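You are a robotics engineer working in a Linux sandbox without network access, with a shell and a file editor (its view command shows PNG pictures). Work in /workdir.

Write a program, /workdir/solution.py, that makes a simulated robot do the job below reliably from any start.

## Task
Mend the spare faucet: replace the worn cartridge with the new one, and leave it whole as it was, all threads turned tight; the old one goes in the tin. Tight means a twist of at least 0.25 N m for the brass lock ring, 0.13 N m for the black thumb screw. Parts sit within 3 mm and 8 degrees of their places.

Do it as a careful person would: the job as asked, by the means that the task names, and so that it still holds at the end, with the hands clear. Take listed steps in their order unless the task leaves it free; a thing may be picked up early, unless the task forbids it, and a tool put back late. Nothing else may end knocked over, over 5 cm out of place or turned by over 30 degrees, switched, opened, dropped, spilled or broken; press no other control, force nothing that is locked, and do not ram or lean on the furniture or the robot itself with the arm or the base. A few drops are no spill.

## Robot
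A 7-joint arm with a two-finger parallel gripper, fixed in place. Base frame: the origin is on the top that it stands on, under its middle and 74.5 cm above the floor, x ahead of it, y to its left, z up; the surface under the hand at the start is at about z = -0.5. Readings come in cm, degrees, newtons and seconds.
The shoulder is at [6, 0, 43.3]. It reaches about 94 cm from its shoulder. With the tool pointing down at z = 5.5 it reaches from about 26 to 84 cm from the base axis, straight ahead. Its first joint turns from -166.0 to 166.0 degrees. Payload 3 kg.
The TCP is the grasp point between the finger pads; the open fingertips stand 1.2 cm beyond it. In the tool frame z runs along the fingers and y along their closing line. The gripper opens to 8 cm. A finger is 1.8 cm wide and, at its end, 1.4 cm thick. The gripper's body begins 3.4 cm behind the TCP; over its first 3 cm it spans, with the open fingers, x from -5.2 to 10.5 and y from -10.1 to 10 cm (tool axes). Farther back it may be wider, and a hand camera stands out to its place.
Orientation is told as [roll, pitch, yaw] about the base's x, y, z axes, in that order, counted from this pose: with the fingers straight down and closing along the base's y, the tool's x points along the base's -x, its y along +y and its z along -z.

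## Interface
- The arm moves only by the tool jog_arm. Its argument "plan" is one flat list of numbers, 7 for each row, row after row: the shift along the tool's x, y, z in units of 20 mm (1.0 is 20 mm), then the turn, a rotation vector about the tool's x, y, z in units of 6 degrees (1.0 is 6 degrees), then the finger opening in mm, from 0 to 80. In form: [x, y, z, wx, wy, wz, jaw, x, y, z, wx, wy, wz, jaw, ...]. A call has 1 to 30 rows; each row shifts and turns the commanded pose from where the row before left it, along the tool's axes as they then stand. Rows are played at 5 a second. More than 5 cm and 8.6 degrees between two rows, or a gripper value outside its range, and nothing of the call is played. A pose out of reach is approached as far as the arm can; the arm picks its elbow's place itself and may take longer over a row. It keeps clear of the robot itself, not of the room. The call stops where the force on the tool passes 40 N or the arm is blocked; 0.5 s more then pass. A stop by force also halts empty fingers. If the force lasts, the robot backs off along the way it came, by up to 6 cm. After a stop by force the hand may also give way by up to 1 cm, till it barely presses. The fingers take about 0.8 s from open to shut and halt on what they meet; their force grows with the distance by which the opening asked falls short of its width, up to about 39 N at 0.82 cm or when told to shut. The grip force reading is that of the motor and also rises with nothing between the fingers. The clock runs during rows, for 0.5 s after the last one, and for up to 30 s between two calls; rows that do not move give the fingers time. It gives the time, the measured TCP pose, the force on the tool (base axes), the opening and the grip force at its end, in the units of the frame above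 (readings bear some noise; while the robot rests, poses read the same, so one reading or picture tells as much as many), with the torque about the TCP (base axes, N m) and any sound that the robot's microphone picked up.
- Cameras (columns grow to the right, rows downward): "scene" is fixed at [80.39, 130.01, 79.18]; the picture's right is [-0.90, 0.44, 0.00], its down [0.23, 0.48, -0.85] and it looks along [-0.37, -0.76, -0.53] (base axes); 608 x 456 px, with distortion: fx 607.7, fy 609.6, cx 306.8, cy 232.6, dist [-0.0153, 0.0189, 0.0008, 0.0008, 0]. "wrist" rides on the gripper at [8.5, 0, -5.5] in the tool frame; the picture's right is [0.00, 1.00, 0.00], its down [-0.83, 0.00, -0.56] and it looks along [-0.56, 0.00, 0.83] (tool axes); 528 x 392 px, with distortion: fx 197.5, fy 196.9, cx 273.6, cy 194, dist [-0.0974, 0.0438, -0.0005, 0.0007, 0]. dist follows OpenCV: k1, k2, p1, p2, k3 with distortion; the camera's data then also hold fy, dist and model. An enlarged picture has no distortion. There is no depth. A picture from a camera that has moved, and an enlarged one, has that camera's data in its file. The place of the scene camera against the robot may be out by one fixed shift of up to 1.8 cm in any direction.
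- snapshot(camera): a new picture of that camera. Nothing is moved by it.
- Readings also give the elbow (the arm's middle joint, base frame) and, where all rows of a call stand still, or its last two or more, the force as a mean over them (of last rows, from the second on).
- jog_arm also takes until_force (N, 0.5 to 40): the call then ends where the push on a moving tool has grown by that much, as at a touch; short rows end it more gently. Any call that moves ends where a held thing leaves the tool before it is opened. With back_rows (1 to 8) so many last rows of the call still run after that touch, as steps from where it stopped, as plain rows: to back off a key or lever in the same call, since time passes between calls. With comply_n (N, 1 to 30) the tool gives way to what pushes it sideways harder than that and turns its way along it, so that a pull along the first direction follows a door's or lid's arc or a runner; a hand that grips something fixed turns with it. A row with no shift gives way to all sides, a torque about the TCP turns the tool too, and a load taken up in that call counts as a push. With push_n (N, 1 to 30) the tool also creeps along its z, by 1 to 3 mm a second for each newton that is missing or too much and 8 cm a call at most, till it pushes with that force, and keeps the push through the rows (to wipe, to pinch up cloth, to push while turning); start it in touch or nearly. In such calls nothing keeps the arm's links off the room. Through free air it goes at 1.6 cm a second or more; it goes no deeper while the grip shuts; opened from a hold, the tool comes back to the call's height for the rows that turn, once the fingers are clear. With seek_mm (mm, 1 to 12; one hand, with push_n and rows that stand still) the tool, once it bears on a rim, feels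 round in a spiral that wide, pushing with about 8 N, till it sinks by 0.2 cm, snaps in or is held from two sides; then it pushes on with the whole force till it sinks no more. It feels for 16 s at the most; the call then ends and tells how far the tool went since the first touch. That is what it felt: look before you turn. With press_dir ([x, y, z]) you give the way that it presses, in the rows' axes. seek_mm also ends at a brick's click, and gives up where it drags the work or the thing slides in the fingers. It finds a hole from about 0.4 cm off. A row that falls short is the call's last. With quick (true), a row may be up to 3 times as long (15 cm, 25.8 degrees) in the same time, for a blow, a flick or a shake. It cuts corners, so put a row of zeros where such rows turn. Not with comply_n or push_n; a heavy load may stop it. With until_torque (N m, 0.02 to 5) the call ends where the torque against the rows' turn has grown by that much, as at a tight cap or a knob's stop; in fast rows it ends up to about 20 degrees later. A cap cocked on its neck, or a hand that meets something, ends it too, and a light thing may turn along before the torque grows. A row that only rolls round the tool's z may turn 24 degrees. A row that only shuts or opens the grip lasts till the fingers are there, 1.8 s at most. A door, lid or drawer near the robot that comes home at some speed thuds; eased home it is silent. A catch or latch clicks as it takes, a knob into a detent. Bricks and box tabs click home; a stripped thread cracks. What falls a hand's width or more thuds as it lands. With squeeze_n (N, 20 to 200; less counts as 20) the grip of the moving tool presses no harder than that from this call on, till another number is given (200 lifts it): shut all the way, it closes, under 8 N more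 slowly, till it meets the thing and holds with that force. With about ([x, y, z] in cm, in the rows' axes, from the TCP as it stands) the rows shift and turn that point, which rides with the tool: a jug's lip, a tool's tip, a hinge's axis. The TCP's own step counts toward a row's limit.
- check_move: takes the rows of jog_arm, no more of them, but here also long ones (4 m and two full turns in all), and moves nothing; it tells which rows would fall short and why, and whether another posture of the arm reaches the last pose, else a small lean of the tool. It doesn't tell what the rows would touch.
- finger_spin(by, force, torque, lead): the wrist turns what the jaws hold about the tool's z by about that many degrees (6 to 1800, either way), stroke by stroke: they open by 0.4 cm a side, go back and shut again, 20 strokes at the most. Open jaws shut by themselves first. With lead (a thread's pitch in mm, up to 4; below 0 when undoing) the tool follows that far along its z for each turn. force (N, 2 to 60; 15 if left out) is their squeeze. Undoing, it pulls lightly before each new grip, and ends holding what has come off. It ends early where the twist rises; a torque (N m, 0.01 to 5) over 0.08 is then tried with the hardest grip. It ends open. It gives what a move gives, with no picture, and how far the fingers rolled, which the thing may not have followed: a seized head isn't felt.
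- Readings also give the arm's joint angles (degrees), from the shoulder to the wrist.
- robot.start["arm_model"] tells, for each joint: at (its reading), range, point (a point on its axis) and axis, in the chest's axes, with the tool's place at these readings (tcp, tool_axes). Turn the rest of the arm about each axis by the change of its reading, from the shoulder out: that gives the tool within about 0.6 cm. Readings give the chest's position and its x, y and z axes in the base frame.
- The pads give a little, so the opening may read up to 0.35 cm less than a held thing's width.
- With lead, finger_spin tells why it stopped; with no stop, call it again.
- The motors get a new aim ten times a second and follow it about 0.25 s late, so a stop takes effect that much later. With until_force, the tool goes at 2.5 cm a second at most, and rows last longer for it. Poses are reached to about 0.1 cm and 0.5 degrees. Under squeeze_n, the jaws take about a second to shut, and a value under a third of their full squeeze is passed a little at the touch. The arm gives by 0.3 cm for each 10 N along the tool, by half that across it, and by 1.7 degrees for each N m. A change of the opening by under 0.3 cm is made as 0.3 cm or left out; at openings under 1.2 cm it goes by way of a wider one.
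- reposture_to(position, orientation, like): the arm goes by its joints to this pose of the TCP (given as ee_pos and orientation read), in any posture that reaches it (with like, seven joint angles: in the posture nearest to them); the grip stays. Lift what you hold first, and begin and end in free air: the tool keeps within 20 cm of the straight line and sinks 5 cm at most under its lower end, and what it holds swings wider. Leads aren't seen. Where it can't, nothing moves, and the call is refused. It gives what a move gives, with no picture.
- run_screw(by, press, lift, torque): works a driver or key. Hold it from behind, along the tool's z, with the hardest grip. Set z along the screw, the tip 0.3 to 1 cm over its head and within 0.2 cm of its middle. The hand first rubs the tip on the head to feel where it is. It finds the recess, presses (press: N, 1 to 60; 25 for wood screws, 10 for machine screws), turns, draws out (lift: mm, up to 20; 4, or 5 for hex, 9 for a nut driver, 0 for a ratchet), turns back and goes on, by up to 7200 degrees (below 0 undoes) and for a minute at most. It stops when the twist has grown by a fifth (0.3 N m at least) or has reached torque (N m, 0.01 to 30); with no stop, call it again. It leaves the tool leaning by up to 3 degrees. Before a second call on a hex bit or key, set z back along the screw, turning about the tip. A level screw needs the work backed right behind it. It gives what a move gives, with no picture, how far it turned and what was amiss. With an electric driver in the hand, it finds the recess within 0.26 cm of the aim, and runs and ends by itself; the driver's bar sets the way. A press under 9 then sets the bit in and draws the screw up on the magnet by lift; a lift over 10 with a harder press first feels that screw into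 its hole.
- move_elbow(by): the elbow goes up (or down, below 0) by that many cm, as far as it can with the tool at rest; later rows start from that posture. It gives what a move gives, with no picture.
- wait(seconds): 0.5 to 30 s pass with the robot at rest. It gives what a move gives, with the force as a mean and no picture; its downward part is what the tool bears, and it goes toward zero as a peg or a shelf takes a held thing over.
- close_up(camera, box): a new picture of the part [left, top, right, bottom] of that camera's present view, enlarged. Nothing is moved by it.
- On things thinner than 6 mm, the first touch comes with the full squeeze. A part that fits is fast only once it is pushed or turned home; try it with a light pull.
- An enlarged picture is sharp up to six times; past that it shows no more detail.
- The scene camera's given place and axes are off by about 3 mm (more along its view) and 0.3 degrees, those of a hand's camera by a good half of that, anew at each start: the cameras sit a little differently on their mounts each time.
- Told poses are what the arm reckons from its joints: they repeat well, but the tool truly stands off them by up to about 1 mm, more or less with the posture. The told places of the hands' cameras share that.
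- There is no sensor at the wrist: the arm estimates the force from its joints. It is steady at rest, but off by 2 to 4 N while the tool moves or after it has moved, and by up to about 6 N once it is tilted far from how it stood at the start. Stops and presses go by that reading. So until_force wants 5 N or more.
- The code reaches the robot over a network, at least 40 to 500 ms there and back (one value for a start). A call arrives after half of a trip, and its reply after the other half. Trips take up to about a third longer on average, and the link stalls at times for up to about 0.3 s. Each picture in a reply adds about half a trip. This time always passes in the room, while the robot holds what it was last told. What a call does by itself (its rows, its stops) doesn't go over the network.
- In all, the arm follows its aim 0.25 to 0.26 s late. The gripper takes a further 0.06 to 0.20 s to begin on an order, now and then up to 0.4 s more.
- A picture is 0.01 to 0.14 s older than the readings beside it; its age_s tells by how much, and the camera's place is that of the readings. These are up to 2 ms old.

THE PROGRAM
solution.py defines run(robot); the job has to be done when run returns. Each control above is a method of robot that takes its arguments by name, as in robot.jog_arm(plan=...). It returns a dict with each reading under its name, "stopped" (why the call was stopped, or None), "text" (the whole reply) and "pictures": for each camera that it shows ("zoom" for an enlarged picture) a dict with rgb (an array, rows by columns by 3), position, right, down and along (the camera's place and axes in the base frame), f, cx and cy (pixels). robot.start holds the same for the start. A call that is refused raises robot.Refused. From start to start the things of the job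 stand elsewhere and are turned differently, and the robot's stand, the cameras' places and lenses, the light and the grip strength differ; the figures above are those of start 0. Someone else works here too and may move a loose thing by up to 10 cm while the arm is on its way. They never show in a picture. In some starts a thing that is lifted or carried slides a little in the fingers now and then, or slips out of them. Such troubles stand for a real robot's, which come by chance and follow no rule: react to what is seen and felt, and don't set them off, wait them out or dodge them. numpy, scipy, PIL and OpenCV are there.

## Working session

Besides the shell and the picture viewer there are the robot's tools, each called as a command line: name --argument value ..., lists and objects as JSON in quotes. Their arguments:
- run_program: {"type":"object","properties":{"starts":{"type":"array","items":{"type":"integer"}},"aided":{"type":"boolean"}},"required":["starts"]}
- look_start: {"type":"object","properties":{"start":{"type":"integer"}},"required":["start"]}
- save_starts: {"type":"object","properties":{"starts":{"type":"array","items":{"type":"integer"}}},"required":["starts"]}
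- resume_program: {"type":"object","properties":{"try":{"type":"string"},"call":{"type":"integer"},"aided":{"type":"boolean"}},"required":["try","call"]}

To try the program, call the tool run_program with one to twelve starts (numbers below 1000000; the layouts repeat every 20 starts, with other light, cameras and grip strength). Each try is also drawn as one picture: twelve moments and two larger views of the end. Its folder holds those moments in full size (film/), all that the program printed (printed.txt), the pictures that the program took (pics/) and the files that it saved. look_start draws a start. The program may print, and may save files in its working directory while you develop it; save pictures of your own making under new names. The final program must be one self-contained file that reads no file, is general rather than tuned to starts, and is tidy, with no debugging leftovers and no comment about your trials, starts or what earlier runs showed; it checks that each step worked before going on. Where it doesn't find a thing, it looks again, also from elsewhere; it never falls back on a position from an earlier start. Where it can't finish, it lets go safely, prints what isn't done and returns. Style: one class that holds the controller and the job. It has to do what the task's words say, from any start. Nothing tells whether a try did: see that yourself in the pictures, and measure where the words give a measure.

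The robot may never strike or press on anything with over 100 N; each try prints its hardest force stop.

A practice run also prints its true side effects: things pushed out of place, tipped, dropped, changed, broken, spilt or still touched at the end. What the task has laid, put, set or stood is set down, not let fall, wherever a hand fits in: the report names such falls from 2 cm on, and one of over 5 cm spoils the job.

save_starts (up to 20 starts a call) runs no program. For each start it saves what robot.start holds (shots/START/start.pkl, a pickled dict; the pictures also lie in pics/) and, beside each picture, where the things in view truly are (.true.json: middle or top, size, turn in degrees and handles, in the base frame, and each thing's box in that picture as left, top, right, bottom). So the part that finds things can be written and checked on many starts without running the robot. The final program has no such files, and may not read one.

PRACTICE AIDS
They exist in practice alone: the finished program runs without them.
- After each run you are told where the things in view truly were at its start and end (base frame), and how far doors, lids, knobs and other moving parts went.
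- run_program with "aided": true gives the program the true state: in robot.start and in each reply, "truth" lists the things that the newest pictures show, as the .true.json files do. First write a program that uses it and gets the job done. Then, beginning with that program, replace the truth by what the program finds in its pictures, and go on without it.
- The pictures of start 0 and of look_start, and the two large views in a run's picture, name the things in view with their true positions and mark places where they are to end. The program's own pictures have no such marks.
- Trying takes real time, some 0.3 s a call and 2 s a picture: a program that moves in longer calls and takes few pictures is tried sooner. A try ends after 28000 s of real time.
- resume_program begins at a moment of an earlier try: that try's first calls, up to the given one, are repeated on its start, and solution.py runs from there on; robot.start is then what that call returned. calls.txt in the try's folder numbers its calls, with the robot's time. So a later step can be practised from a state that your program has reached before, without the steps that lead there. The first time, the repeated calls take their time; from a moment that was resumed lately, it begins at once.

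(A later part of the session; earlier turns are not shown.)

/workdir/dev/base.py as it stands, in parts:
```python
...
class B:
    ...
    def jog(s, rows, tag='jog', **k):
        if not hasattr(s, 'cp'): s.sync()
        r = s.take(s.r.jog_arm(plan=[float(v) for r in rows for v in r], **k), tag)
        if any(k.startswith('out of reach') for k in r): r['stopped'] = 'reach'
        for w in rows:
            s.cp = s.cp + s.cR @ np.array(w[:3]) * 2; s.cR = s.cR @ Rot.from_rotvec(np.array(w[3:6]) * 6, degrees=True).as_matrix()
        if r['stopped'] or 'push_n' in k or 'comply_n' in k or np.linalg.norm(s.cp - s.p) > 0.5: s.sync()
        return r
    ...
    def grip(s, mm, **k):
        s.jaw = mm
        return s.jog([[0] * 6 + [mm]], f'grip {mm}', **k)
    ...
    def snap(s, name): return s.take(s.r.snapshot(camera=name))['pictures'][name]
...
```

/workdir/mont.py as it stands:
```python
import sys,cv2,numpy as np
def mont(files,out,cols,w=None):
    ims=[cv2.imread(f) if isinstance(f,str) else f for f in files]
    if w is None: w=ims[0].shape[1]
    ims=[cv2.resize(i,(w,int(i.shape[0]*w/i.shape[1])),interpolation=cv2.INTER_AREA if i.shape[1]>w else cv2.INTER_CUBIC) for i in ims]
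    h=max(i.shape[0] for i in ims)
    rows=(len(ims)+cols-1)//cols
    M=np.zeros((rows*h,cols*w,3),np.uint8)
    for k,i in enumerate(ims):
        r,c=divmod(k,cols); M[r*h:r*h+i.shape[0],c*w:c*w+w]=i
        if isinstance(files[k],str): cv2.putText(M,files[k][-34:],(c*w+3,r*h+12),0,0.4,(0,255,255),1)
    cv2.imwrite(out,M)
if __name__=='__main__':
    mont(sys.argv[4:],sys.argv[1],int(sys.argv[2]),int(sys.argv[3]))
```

resume_program --try "013_start1" --call 189 --aided true

```text
start 1: the program ran to its end; ended at 808 s after 44 calls; force stops 0; side effects: none; picture: runs/015_start1/film.png
truly, at the start (base frame, cm): new cartridge middle [21.2, 30.7, 3.5], turned -32.0 degrees; tap lever middle [21.1, 47.2, 13.1], turned -101.0 degrees; chrome dome middle [24.3, 46.5, 10.2], turned -101.0 degrees; black thumb screw middle [24.3, 46.5, 13.7], turned 116.0 degrees; scrap top [19.2, 69.1, 0.3], turned -101.0 degrees; spare faucet middle [21.2, 47.1, 4.9], turned -101.0 degrees; tap parts board middle [19.0, 47.6, -0.5], turned -101.0 degrees; tin middle [19.2, 69.1, 1.1], turned -101.0 degrees
truly, at the end (base frame, cm): tap lever middle [21.2, 47.2, 13.1], turned -102.0 degrees; chrome dome middle [24.4, 46.5, 10.2], turned -101.0 degrees; black thumb screw middle [24.4, 46.5, 13.6], turned -11.0 degrees; worn cartridge middle [19.4, 69.2, 3.8], turned -101.0 degrees; scrap top [19.2, 69.1, 0.3], turned -101.0 degrees; spare faucet middle [21.3, 47.1, 4.9], turned -101.0 degrees; tap parts board middle [19.0, 47.6, -0.5], turned -101.0 degrees; tap leaflet middle [46.1, 34.2, 13.0], turned -100.0 degrees; tin middle [19.2, 69.1, 1.1], turned -101.0 degrees
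, 47.2, 13.1] [3.7, 10.2, 2.7] -101.0 0 [11.8, 14.5]
   TRUE black thumb screw [24.3, 46.5, 14.0] [2.1, 2.1, 2.4] 118.0 0 [12.8, 15.2]
670 grip 55 | p [24.39, 46.53, 13.5] o [-0.1, 0.2, 168.5] F [-0.4, 0.5, 1.8] M [-0.01, -0.01, 0.17] w 5.5 0.0 
   TRUE tap lever [21.2, 47.2, 12.9] [3.7, 10.2, 2.7] -102.0 4 [11.2, 14.7]
   TRUE black thumb screw [24.3, 46.5, 14.0] [2.1, 2.1, 2.4] 118.0 0 [12.8, 15.2]
695 spin {'by': 360, 'lead': 0.7, 'force': 15, 'torque': 0.2} | p [24.31, 46.51, 15.42] o [0.3, 0.3, -1.3] F [0.3, 0.0, 0.5] M [-0.03, 0.03, 0.04] w 3.23 0.0 {'fingers rolled': 360.0, 'strokes': 3}
   J [74.6, 23.1, -5.2, 136.5, 6.9, 20.5, 64.6]
   TRUE tap lever [21.2, 47.2, 12.9] [3.7, 10.2, 2.7] -102.0 4 [11.2, 14.7]
   TRUE black thumb screw [24.4, 46.5, 13.9] [2.1, 2.1, 2.4] 119.0 0 [12.7, 15.1]
725 spin {'by': 360, 'lead': 0.7, 'force': 15, 'torque': 0.2} | p [24.3, 46.52, 15.38] o [0.5, 0.3, -1.3] F [-0.8, 0.4, 0.6] M [-0.04, -0.05, 0.01] w 3.23 0.0 {'fingers rolled': 360.0, 'strokes': 3}
   J [73.7, 23.1, -4.4, 136.6, 6.3, 20.1, 65.0]
   TRUE tap lever [21.2, 47.2, 12.9] [3.7, 10.2, 2.7] -102.0 4 [11.2, 14.7]
   TRUE black thumb screw [24.4, 46.5, 13.8] [2.1, 2.1, 2.4] 120.0 0 [12.6, 15.0]
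754 spin {'by': 360, 'lead': 0.7, 'force': 15, 'torque': 0.2} | p [24.31, 46.49, 15.25] o [0.7, 0.8, -1.5] F [-0.4, 0.3, 1.6] M [0.01, 0.17, -0.02] w 3.23 0.1 {'fingers rolled': 360.0, 'strokes': 3}
   J [73.0, 23.3, -3.8, 136.5, 7.3, 20.1, 64.2]
   TRUE tap lever [21.2, 47.2, 13.0] [3.7, 10.2, 2.7] -102.0 4 [11.3, 14.7]
   TRUE black thumb screw [24.4, 46.5, 13.7] [2.1, 2.1, 2.4] 120.0 0 [12.5, 15.0]
783 spin {'by': 360, 'lead': 0.7, 'force': 15, 'torque': 0.2} | p [24.32, 46.49, 15.18] o [0.8, 1.2, -1.8] F [-0.1, 0.0, -0.2] M [-0.05, 0.09, -0.01] w 3.23 0.2 {'fingers rolled': 360.0, 'strokes': 3}
   J [72.4, 23.4, -3.2, 136.4, 7.8, 20.0, 63.9]
   TRUE tap lever [21.2, 47.2, 13.1] [3.7, 10.2, 2.7] -102.0 1 [11.7, 14.5]
   TRUE black thumb screw [24.4, 46.5, 13.7] [2.1, 2.1, 2.4] 121.0 0 [12.5, 14.9]
808 spin {'by': 360, 'lead': 0.7, 'force': 15, 'torque': 0.2} | p [24.33, 46.47, 15.11] o [0.6, -0.8, 109.0] F [0.8, -0.2, 0.3] M [0.06, 0.06, 0.06] w 3.23 0.1 {'stopped': 'the twist at the wrist rose to the torque asked for', 'fingers rolled': 110.0, 'strokes': 3}
   J [45.2, 25.3, 20.0, 135.8, -20.6, 21.4, -26.3]
   TRUE tap lever [21.2, 47.2, 13.1] [3.7, 10.2, 2.7] -102.0 0 [11.8, 14.5]
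   TRUE black thumb screw [24.4, 46.5, 13.6] [2.1, 2.1, 2.4] -11.0 0 [12.4, 14.8]
```

```bash
cd /workdir; head -32 runs/015_start1/printed.txt | cut -c1-180
```

```text
617 grip 0 | p [29.35, 61.94, 1.71] o [0.1, -0.2, 79.2] F [-0.1, -0.1, 2.2] M [-0.05, 0.0, 0.35] w 5.12 44.0 
629 move [24.32 46.5  10.  ] | p [24.32, 46.53, 10.72] o [0.1, -0.2, 79.2] F [-0.5, 0.3, 1.4] M [0.04, -0.01, 0.07] w 5.12 43.7 {'stopped': 'stopped in row 27: the force on the too
   TRUE chrome dome [24.4, 46.5, 10.3] [5.2, 5.2, 2.8] -101.0 0 [8.9, 11.7]
631 move [24.32 46.53 10.62] | p [24.34, 46.56, 10.72] o [0.1, -0.2, 79.2] F [-0.5, 0.3, 3.4] M [0.03, 0.0, 0.07] w 5.12 43.8 
   TRUE chrome dome [24.4, 46.5, 10.3] [5.2, 5.2, 2.8] -101.0 0 [8.9, 11.7]
632 move [24.32 46.53 10.52] | p [24.34, 46.58, 10.71] o [0.1, -0.3, 79.2] F [-0.9, -0.4, 6.2] M [0.02, 0.01, 0.06] w 5.12 44.4 
   TRUE chrome dome [24.4, 46.5, 10.3] [5.2, 5.2, 2.8] -101.0 0 [8.9, 11.7]
633 move [24.32 46.53 10.42] | p [24.34, 46.57, 10.71] o [0.1, -0.3, 79.2] F [-1.7, 0.2, 8.5] M [0.02, 0.01, 0.06] w 5.12 44.1 
   TRUE chrome dome [24.4, 46.5, 10.3] [5.2, 5.2, 2.8] -101.0 0 [8.9, 11.7]
634 move [24.32 46.53 10.32] | p [24.34, 46.57, 10.7] o [0.1, -0.3, 79.2] F [-2.1, -0.5, 11.1] M [0.02, 0.02, 0.06] w 5.12 44.2 
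   TRUE chrome dome [24.4, 46.5, 10.3] [5.2, 5.2, 2.8] -101.0 0 [8.9, 11.7]
635 move [24.32 46.53 10.22] | p [24.33, 46.57, 10.7] o [0.0, -0.4, 79.2] F [-0.7, -0.5, 12.8] M [0.01, 0.01, 0.06] w 5.12 44.5 
   TRUE chrome dome [24.4, 46.5, 10.3] [5.2, 5.2, 2.8] -101.0 0 [8.9, 11.7]
636 move [24.32 46.53 10.12] | p [24.3, 46.55, 10.59] o [0.1, -0.3, 79.2] F [-3.5, -2.6, 14.8] M [0.02, 0.17, 0.11] w 5.12 44.0 {'heard': 'snap'}
   TRUE chrome dome [24.3, 46.5, 10.2] [5.2, 5.2, 2.8] -101.0 0 [8.8, 11.6]
638 move [24.32 46.53 10.02] | p [24.3, 46.55, 10.59] o [0.1, -0.3, 79.2] F [-3.5, -2.6, 17.0] M [0.02, 0.23, 0.09] w 5.12 44.0 
   TRUE chrome dome [24.3, 46.5, 10.2] [5.2, 5.2, 2.8] -101.0 0 [8.8, 11.6]
639 move [24.32 46.53  9.92] | p [24.33, 46.62, 10.38] o [0.0, -0.6, 79.3] F [-4.8, -6.3, 26.7] M [0.01, -0.21, 0.17] w 5.15 44.1 
   TRUE chrome dome [24.3, 46.5, 10.2] [5.2, 5.2, 2.8] -101.0 0 [8.8, 11.6]
640 move [24.33 46.62 10.38] | p [24.33, 46.63, 10.38] o [0.0, -0.6, 79.3] F [-4.0, -3.4, 16.3] M [0.08, -0.23, 0.19] w 5.12 44.2 
642 grip 72 | p [24.32, 46.62, 10.37] o [0.0, -0.6, 79.3] F [-1.4, -0.6, 1.1] M [0.11, -0.22, 0.17] w 7.22 0.1 
654 grip 0 | p [10.87, 31.9, 1.66] o [-0.3, 0.2, 167.9] F [-1.3, 0.4, 1.1] M [-0.09, 0.0, 0.13] w 3.6 43.6 
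   TRUE tap lever [21.2, 47.1, 16.6] [3.7, 10.2, 2.7] -101.0 0 [15.3, 18.0]
   TRUE black thumb screw [24.3, 46.6, 17.1] [2.1, 2.1, 2.4] 118.0 0 [15.9, 18.4]
668 move [24.32 46.5  13.  ] | p [24.38, 46.53, 13.5] o [-0.1, 0.2, 168.5] F [-0.4, 0.3, 2.0] M [-0.01, -0.01, 0.16] w 3.6 44.3 {'stopped': 'stopped in row 26: the force on the too
   TRUE tap lever [21.1, 47.2, 13.1] [3.7, 10.2, 2.7] -101.0 0 [11.8, 14.5]
   TRUE black thumb screw [24.3, 46.5, 14.0] [2.1, 2.1, 2.4] 118.0 0 [12.8, 15.2]
670 grip 55 | p [24.39, 46.53, 13.5] o [-0.1, 0.2, 168.5] F [-0.4, 0.5, 1.8] M [-0.01, -0.01, 0.17] w 5.5 0.0 
   TRUE tap lever [21.2, 47.2, 12.9] [3.7, 10.2, 2.7] -102.0 4 [11.2, 14.7]
   TRUE black thumb screw [24.3, 46.5, 14.0] [2.1, 2.1, 2.4] 118.0 0 [12.8, 15.2]
695 spin {'by': 360, 'lead': 0.7, 'force': 15, 'torque': 0.2} | p [24.31, 46.51, 15.42] o [0.3, 0.3, -1.3] F [0.3, 0.0, 0.5] M [-0.03, 0.03, 0.04] w 3.23 0.0 {'fingers rolled': 360
   J [74.6, 23.1, -5.2, 136.5, 6.9, 20.5, 64.6]
```

```bash
cd /workdir; tail -2 runs/015_start1/calls.txt; cat > dev/e2.py <<'E'
def run(robot):
    b = B(robot); b.jaw = 0
    b.grip(0, squeeze_n=200)
    def step(a):
        r = b.jog([[0, 0, 0, 0, 0, a / 6, 0]], tag=None)
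        print(r['orientation'][2], r['moment'][2], 'w', r['width'], 'scr', b.T['black thumb screw']['yaw'], 'lev', b.T['tap lever']['yaw'], 'fau', b.T['spare faucet']['yaw'], r.get('heard') or '')
    b.snap('wrist')
    print('back')
    for i in range(14): step(-2)
    print('fwd')
    for i in range(30): step(2)
    for i in range(16): step(5)
E
cat dev/base.py dev/e2.py > solution.py
```

```text
232 807.6 s finger_spin
233 808.0 s snapshot
```

resume_program --try "015_start1" --call 232 --aided true

```text
start 1: the program ran to its end; ended at 880 s after 62 calls; force stops 0; side effects: bt screw is still touched; picture: runs/016_start1/film.png
truly, at the start (base frame, cm): new cartridge middle [21.2, 30.7, 3.5], turned -32.0 degrees; tap lever middle [21.1, 47.2, 13.1], turned -101.0 degrees; chrome dome middle [24.3, 46.5, 10.2], turned -101.0 degrees; black thumb screw middle [24.3, 46.5, 13.7], turned 116.0 degrees; scrap top [19.2, 69.1, 0.3], turned -101.0 degrees; spare faucet middle [21.2, 47.1, 4.9], turned -101.0 degrees; tap parts board middle [19.0, 47.6, -0.5], turned -101.0 degrees; tin middle [19.2, 69.1, 1.1], turned -101.0 degrees
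truly, at the end (base frame, cm): tap lever middle [21.2, 47.2, 13.1], turned -102.0 degrees; chrome dome middle [24.4, 46.5, 10.2], turned -101.0 degrees; black thumb screw middle [24.4, 46.5, 13.6], turned -35.0 degrees; worn cartridge middle [19.4, 69.2, 3.8], turned -101.0 degrees; scrap top [19.2, 69.1, 0.3], turned -101.0 degrees; spare faucet middle [21.3, 47.1, 4.9], turned -102.0 degrees; tap parts board middle [19.0, 47.6, -0.5], turned -101.0 degrees; tap leaflet middle [46.1, 34.2, 13.0], turned -100.0 degrees; tin middle [19.2, 69.1, 1.1], turned -101.0 degrees
0 
130.7 -0.12 w 1.98 scr 9.0 lev -101.0 fau -101.0 
133.0 0.01 w 1.98 scr 11.0 lev -101.0 fau -101.0 
134.9 0.04 w 1.98 scr 13.0 lev -101.0 fau -101.0 
136.7 0.14 w 1.98 scr 15.0 lev -101.0 fau -101.0 
fwd
135.3 0.02 w 1.98 scr 14.0 lev -101.0 fau -101.0 
133.1 -0.04 w 1.98 scr 11.0 lev -101.0 fau -101.0 
131.0 0.01 w 1.98 scr 9.0 lev -101.0 fau -101.0 
128.9 0.07 w 1.98 scr 7.0 lev -101.0 fau -101.0 
127.3 -0.03 w 1.98 scr 6.0 lev -101.0 fau -101.0 
125.4 0.11 w 1.98 scr 4.0 lev -101.0 fau -101.0 
123.3 0.15 w 1.98 scr 2.0 lev -101.0 fau -101.0 
121.4 0.05 w 1.98 scr 0.0 lev -101.0 fau -101.0 
119.4 0.12 w 1.98 scr -2.0 lev -102.0 fau -101.0 
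117.4 0.18 w 1.98 scr -4.0 lev -102.0 fau -101.0 
115.5 0.3 w 1.98 scr -6.0 lev -102.0 fau -101.0 
113.5 0.2 w 1.98 scr -8.0 lev -102.0 fau -101.0 
111.5 0.24 w 1.98 scr -10.0 lev -102.0 fau -101.0 
109.6 0.17 w 1.98 scr -12.0 lev -102.0 fau -101.0 
107.7 0.27 w 1.98 scr -13.0 lev -102.0 fau -101.0 
105.4 0.36 w 1.98 scr -15.0 lev -102.0 fau -101.0 
103.6 0.22 w 1.98 scr -17.0 lev -102.0 fau -101.0 
101.6 0.46 w 1.98 scr -19.0 lev -102.0 fau -101.0 
99.8 0.24 w 1.98 scr -20.0 lev -102.0 fau -101.0 
97.6 0.23 w 1.98 scr -22.0 lev -102.0 fau -101.0 
95.9 0.34 w 1.98 scr -23.0 lev -102.0 fau -101.0 
93.8 0.34 w 1.95 scr -24.0 lev -102.0 fau -101.0 
91.5 0.25 w 1.95 scr -25.0 lev -102.0 fau -101.0 
89.7 0.28 w 1.98 scr -26.0 lev -102.0 fau -101.0 
87.6 0.36 w 1.98 scr -26.0 lev -102.0 fau -101.0 
85.8 0.37 w 1.98 scr -27.0 lev -102.0 fau -101.0 
83.7 0.17 w 1.98 scr -27.0 lev -102.0 fau -101.0 
81.7 0.17 w 1.98 scr -27.0 lev -102.0 fau -101.0 
79.4 0.25 w 1.95 scr -28.0 lev -102.0 fau -101.0 
77.5 0.21 w 2.0 scr -28.0 lev -102.0 fau -101.0 
72.5 0.26 w 1.98 scr -28.0 lev -102.0 fau -102.0 
67.5 0.22 w 2.0 scr -29.0 lev -102.0 fau -102.0 
62.7 0.35 w 1.98 scr -29.0 lev -102.0 fau -102.0 
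57.4 0.15 w 1.98 scr -30.0 lev -102.0 fau -102.0 
52.4 0.2 w 1.98 scr -30.0 lev -102.0 fau -102.0 
47.6 0.31 w 1.98 scr -30.0 lev -102.0 fau -102.0 
42.7 0.35 w 2.0 scr -31.0 lev -102.0 fau -102.0 
37.6 0.25 w 1.98 scr -32.0 lev -102.0 fau -102.0 
32.4 0.07 w 1.98 scr -32.0 lev -102.0 fau -102.0 
27.1 0.06 w 2.0 scr -32.0 lev -102.0 fau -102.0 
22.6 0.24 w 1.98 scr -33.0 lev -102.0 fau -102.0 
17.6 0.26 w 1.95 scr -33.0 lev -102.0 fau -102.0 
12.5 0.34 w 1.98 scr -34.0 lev -102.0 fau -102.0 
7.4 0.26 w 1.98 scr -34.0 lev -102.0 fau -102.0 
2.5 0.24 w 1.98 scr -34.0 lev -102.0 fau -102.0 
-2.3 0.37 w 1.98 scr -35.0 lev -102.0 fau -102.0
```

```bash
cd /workdir; head -14 runs/016_start1/printed.txt | cut -c1-180
```

```text
809 grip 0 | p [24.33, 46.48, 15.12] o [0.7, -0.8, 108.9] F [-0.1, 0.0, 0.3] M [0.11, -0.27, 0.04] w 1.98 44.4 
back
110.8 -0.1 w 1.98 scr -9.0 lev -102.0 fau -101.0 
112.9 0.0 w 1.98 scr -8.0 lev -102.0 fau -101.0 
114.6 -0.18 w 1.98 scr -6.0 lev -102.0 fau -101.0 
116.6 -0.11 w 1.98 scr -4.0 lev -102.0 fau -101.0 
118.9 0.0 w 1.98 scr -2.0 lev -101.0 fau -101.0 
121.0 -0.05 w 1.98 scr 0.0 lev -101.0 fau -101.0 
122.9 0.01 w 1.98 scr 1.0 lev -101.0 fau -101.0 
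124.8 -0.12 w 1.98 scr 3.0 lev -101.0 fau -101.0 
126.8 -0.03 w 1.98 scr 5.0 lev -101.0 fau -101.0 
129.0 -0.01 w 1.98 scr 7.0 lev -101.0 fau -101.0 
130.7 -0.12 w 1.98 scr 9.0 lev -101.0 fau -101.0 
133.0 0.01 w 1.98 scr 11.0 lev -101.0 fau -101.0 
```

```bash
cd /workdir; cat > dev/bev.py <<'E'
import numpy as np, cv2, pickle, json, sys
sys.path.insert(0,'/workdir')
from mont import mont
def proj(c,P):
    d=P-c['position']; z=d@c['along']; z=np.where(z>0.1,z,np.nan); x=d@c['right']/z; y=d@c['down']/z
    k=c.get('dist',np.zeros(5)); r2=x*x+y*y; g=1+k[0]*r2+k[1]*r2*r2
    return c['f']*(x*g+2*k[2]*x*y+k[3]*(r2+2*x*x))+c['cx'], c.get('fy',c['f'])*(y*g+k[2]*(r2+2*y*y)+2*k[3]*x*y)+c['cy']
def bev(c,z,x0,x1,y0,y1,res):
    X,Y=np.meshgrid(np.arange(x0,x1,res),np.arange(y1,y0,-res))
    u,v=proj(c,np.dstack([X,Y,X*0+z]))
    im=cv2.remap(c['rgb'][...,::-1].copy(),np.nan_to_num(u,nan=-1).astype('f4'),np.nan_to_num(v,nan=-1).astype('f4'),cv2.INTER_LINEAR)
    im=(255*(im/255.)**0.55).astype('u1')
    for x in range(int(np.ceil(x0/10))*10,x1,10): cv2.line(im,(int((x-x0)/res),0),(int((x-x0)/res),im.shape[0]),(0,255,255) if x else (0,0,255),1)
    for y in range(int(np.ceil(y0/10))*10,y1,10): cv2.line(im,(0,int((y1-y)/res)),(im.shape[1],int((y1-y)/res)),(0,255,255) if y else (0,0,255),1)
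    return im
if __name__=='__main__':
    L=[]
    for i,cn in ((1,'scene'),(9,'scene'),(13,'scene'),(6,'scene'),(6,'wrist'),(10,'wrist'),(5,'scene'),(4,'wrist')):
        d=pickle.load(open(f'shots/{i}/start.pkl','rb'))
        L.append(bev(d['pictures'][cn],10,-30,40,-30,40,0.15))
    mont(L,'m1.png',4)
E
python3 dev/bev.py
```

```text
(no output)
```

View /workdir/m1.png

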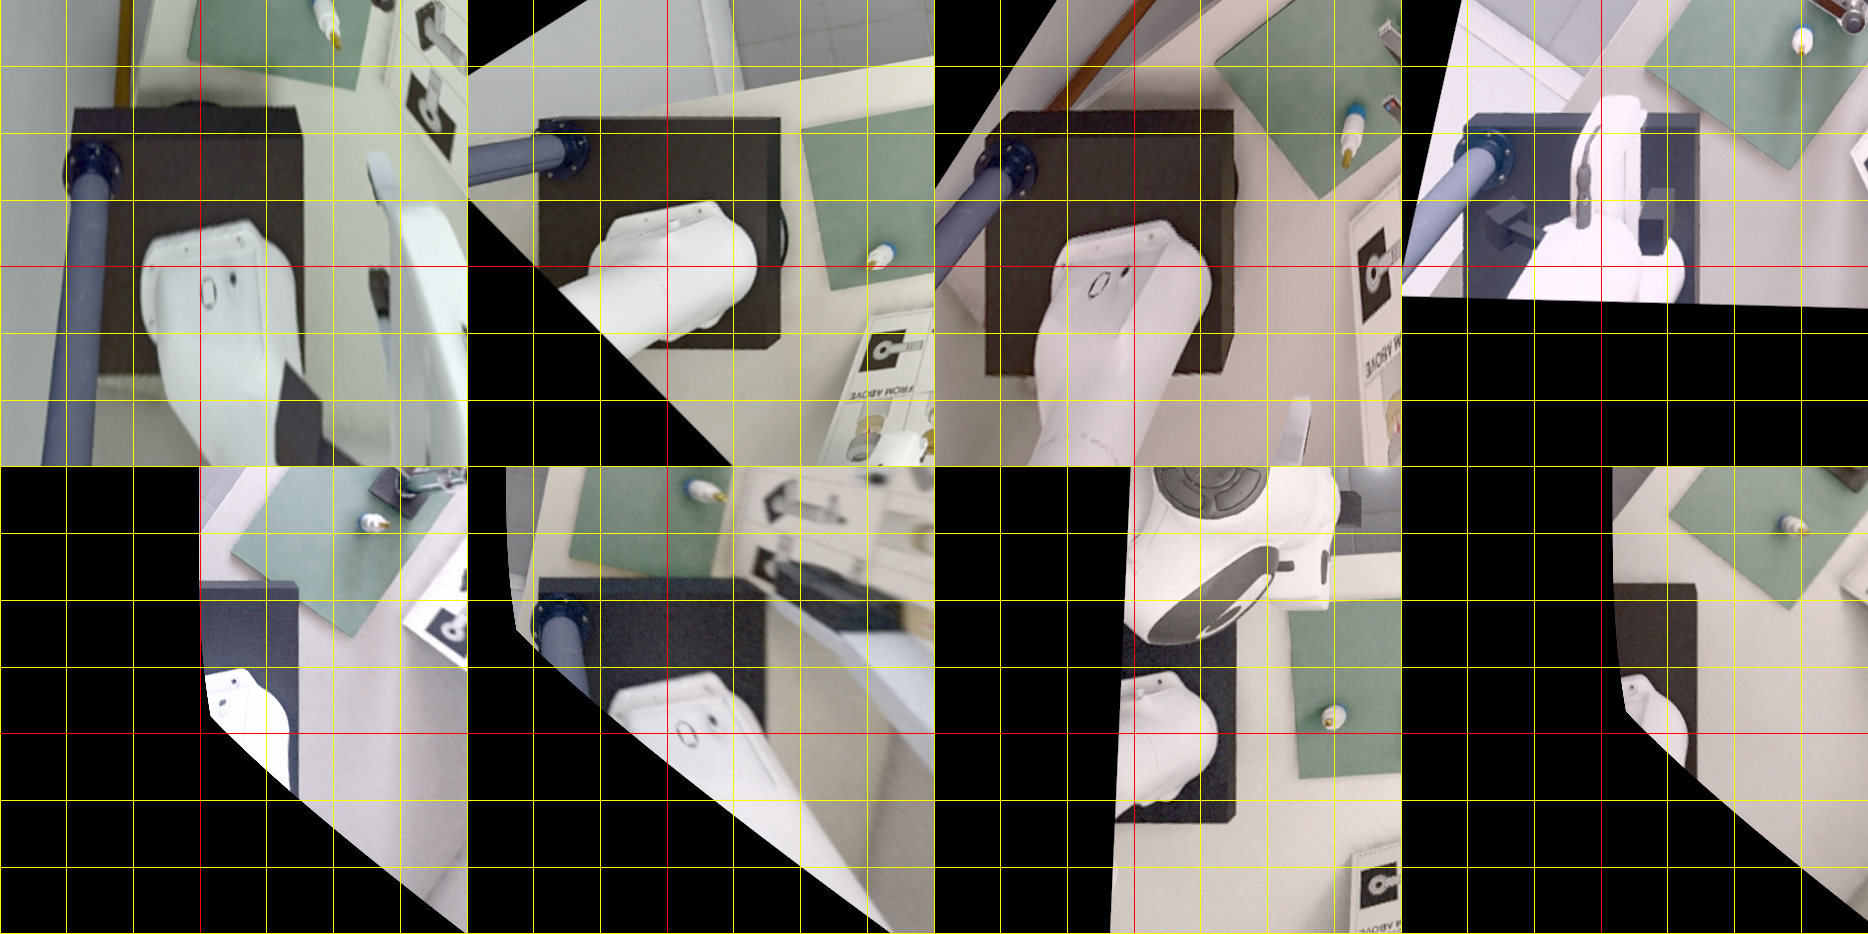

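```bash
cd /workdir; cat > dev/lay.py <<'E'
import json,pickle,numpy as np
from scipy.spatial.transform import Rotation as Rot
from scipy.optimize import least_squares
for i in range(20):
    T={}
    for c in ('scene','wrist'):
        for t in json.load(open(f'shots/{i}/pics/000_{c}.true.json'))['things']: T[t['name']]=t
    A=np.array(T['chrome dome']['centre'][:2]); u=T['scrap']['yaw']+180; a=np.radians(u); M=np.array([[np.cos(a),np.sin(a)],[-np.sin(a),np.cos(a)]])
    f=lambda p:np.round(M@(np.array(p[:2])-A),1)
    r=lambda p:round(float(np.hypot(p[0]-6,p[1])),1)
    C=T['new cartridge']['centre']
    print(i,'u',u,'az-u',round(np.degrees(np.arctan2(A[1],A[0]-6))-u),'rA',r(A),'cart',f(C),r(C),'plate gap',round(float(np.hypot(max(0,C[0]-14.5),max(0,C[1]-21))),1),'tin',f(T['scrap']['top']),r(T['scrap']['top']),'corner',f([14.5,21]),'board',f(T['tap parts board']['centre']) if 'tap parts board' in T else '', 'leaf',(f(T['tap leaflet']['centre']),T['tap leaflet']['size']) if 'tap leaflet' in T else '')
m=pickle.load(open('shots/0/start.pkl','rb'))['arm_model']
at=np.array(m['at']);pt=np.array(m['point'])+[0,0,43.31];ax=np.array(m['axis']);rg=np.array(m['range'])
def fk(q):
    R=np.array(m['tool_axes']).T;p=np.array(m['tcp'])+[0,0,43.31]
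    for j in range(6,-1,-1):
        Q=Rot.from_rotvec(ax[j]*(q[j]-at[j]),degrees=True).as_matrix();R=Q@R;p=pt[j]+Q@(p-pt[j])
    return p,R
for z in (1.5,7,12,17,20,25):
    out=[]
    for r in (18,20,22,24,26,28,30,33,70,74,76,78,80,82):
        def e(x):
            p,R=fk([0,x[0],0,x[1],0,x[2],0]);return [p[0]-6-r,p[2]-z,R[0,2]*50,(R[2,2]+1)*50]
        s=least_squares(e,[20,140,20]); out.append(f"{r}:{np.round(s.x).astype(int).tolist() if s.cost<1e-2 else 'x'}".replace(' ',''))
    print(z,*out)
E
python3 dev/lay.py
```

```text
0 u 42.0 az-u 1 rA 45.3 cart [-14.8  -3.3] 30.6 plate gap 15.8 tin [20.6  9. ] 66.7 corner [-25.   9.] board [0.1 5.3] leaf 
1 u 79.0 az-u -10 rA 50.0 cart [-16.1   0. ] 34.3 plate gap 11.8 tin [21.2  9.3] 70.3 corner [-26.9   4.8] board [0.1 5.4] leaf 
2 u 39.0 az-u -9 rA 58.4 cart [-11.7  -6.1] 48.5 plate gap 36.9 tin [21.5  8.9] 79.2 corner [-37.9  20.1] board  leaf (array([ -1.8, -23. ]), [42.9, 19.7, 27.1])
3 u 39.0 az-u -2 rA 49.7 cart [-23.9   1.8] 25.8 plate gap 11.3 tin [20.2  9.2] 70.4 corner [-29.9  12.4] board [0.  5.3] leaf 
4 u 52.0 az-u -4 rA 58.0 cart [-18.    1.7] 40.0 plate gap 20.0 tin [20.5  9. ] 78.5 corner [-36.1  10.3] board  leaf 
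5 u 4.0 az-u -3 rA 46.0 cart [-23.1   1.6] 22.8 plate gap 14.3 tin [20.3  9.2] 66.7 corner [-36.   22.4] board [-0.   5.4] leaf 
6 u 55.0 az-u -5 rA 50.0 cart [-10.7   1.9] 39.2 plate gap 18.5 tin [20.9  9.2] 70.9 corner [-27.7   9.3] board [0.1 5.3] leaf 
7 u 37.0 az-u -11 rA 51.9 cart [-14.4  -1.8] 38.4 plate gap 27.7 tin [19.9  8.9] 70.9 corner [-31.6  21.4] board [-0.   5.3] leaf 
8 u 41.0 az-u 0 rA 58.4 cart [-19.7   2.5] 38.8 plate gap 20.3 tin [20.5  9.4] 79.4 corner [-38.2  10.7] board [0.  5.4] leaf 
9 u 11.0 az-u -3 rA 41.2 cart [-19.2  -3.6] 22.7 plate gap 14.1 tin [20.2  8.6] 61.6 corner [-28.7  21.4] board [0.1 5.1] leaf (array([ -3.7, -24.8]), [42.4, 19.4, 26.8])
10 u 78.0 az-u 4 rA 48.1 cart [-12.9  -1.4] 35.2 plate gap 13.8 tin [21.4  9.5] 70.6 corner [-25.7  -7.7] board [-0.   5.5] leaf 
11 u 38.0 az-u -7 rA 50.7 cart [-10.6  -3.3] 40.9 plate gap 28.6 tin [20.2  8.8] 70.7 corner [-30.8  17.3] board [0.  5.2] leaf 
12 u 79.0 az-u -6 rA 45.6 cart [-17.2  -0.9] 28.7 plate gap 6.0 tin [20.   9.1] 65.5 corner [-23.1   0.5] board [-0.   5.3] leaf 
13 u 38.0 az-u -5 rA 45.9 cart [-16.9  -1.2] 29.3 plate gap 17.5 tin [21.1  9.1] 67.0 corner [-26.1  15.5] board [-0.   5.3] leaf (array([ -7.4, -23.6]), [43.9, 20.1, 27.8])
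14 u 35.0 az-u -14 rA 53.5 cart [-9.7  3.5] 43.3 plate gap 31.5 tin [21.4  9.1] 73.4 corner [-32.9  25.1] board [-0.   5.2] leaf (array([ -1.6, -25.3]), [45.3, 20.8, 28.6])
15 u 32.0 az-u -12 rA 55.3 cart [-10.   -6.9] 47.9 plate gap 38.8 tin [20.8  9.2] 74.9 corner [-35.7  25.1] board [-0.   5.2] leaf (array([ -3.9, -24.9]), [41.7, 19.1, 26.3])
16 u 48.0 az-u -12 rA 55.4 cart [-21.2   1.4] 34.6 plate gap 21.4 tin [20.5  9.3] 74.7 corner [-32.8  19.7] board [-0.   5.4] leaf 
17 u 33.0 az-u -8 rA 56.2 cart [-9.8  6. ] 45.9 plate gap 31.1 tin [20.5  9.1] 76.2 corner [-37.1  20.9] board [0.  5.2] leaf 
18 u 14.0 az-u -2 rA 51.9 cart [-15.7  -3.6] 36.5 plate gap 27.9 tin [20.8  9. ] 72.9 corner [-38.5  20.5] board [0.1 5.2] leaf 
19 u 47.0 az-u -7 rA 59.5 cart [-13.9  -3.4] 46.4 plate gap 30.4 tin [20.3  9.2] 79.4 corner [-38.   15.2] board  leaf 
1.5 18:[54,171,-45] 20:[51,169,-40] 22:[48,168,-36] 24:[46,166,-32] 26:[45,163,-28] 28:[44,161,-25] 30:[43,159,-21] 33:[42,155,-17] 70:[66,79,35] 74:[74,62,44] 76:[80,50,50] 78:x 80:x 82:x
7 18:[38,180,-37] 20:[35,178,-32] 22:[33,175,-28] 24:[31,173,-24] 26:[30,171,-21] 28:[29,168,-17] 30:[29,165,-14] 33:[29,161,-10] 70:[58,84,38] 74:[65,69,45] 76:[70,60,50] 78:[78,46,56] 80:x 82:x
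12 18:[17,187,-24] 20:[15,184,-19] 22:[14,182,-16] 24:[14,179,-13] 26:[14,176,-10] 28:[15,173,-7] 30:[15,170,-5] 33:[16,165,-1] 70:[52,88,41] 74:[59,74,47] 76:[63,65,52] 78:[69,53,57] 80:[84,27,69] 82:x
17 18:[-14,193,1] 20:[-11,190,1] 22:[-8,186,2] 24:[-6,183,3] 26:[-4,180,4] 28:[-2,176,5] 30:[0,173,7] 33:[3,168,9] 70:[46,90,44] 74:[53,76,51] 76:[58,68,55] 78:[63,57,59] 80:[72,40,67] 82:x
20 18:[-37,196,21] 20:[-29,192,17] 22:[-23,188,15] 24:[-19,184,14] 26:[-15,181,14] 28:[-11,177,14] 30:[-8,174,15] 33:[-4,169,16] 70:[43,90,47] 74:[50,77,53] 76:[55,69,57] 78:[60,58,61] 80:[69,43,69] 82:x
25 18:[-171,218,133] 20:[-54,192,42] 22:[-45,188,37] 24:[-37,184,33] 26:[-31,181,31] 28:[-26,177,29] 30:[-22,174,28] 33:[-16,169,27] 70:[38,90,52] 74:[46,77,57] 76:[50,69,61] 78:[56,58,66] 80:[65,43,73] 82:x
```

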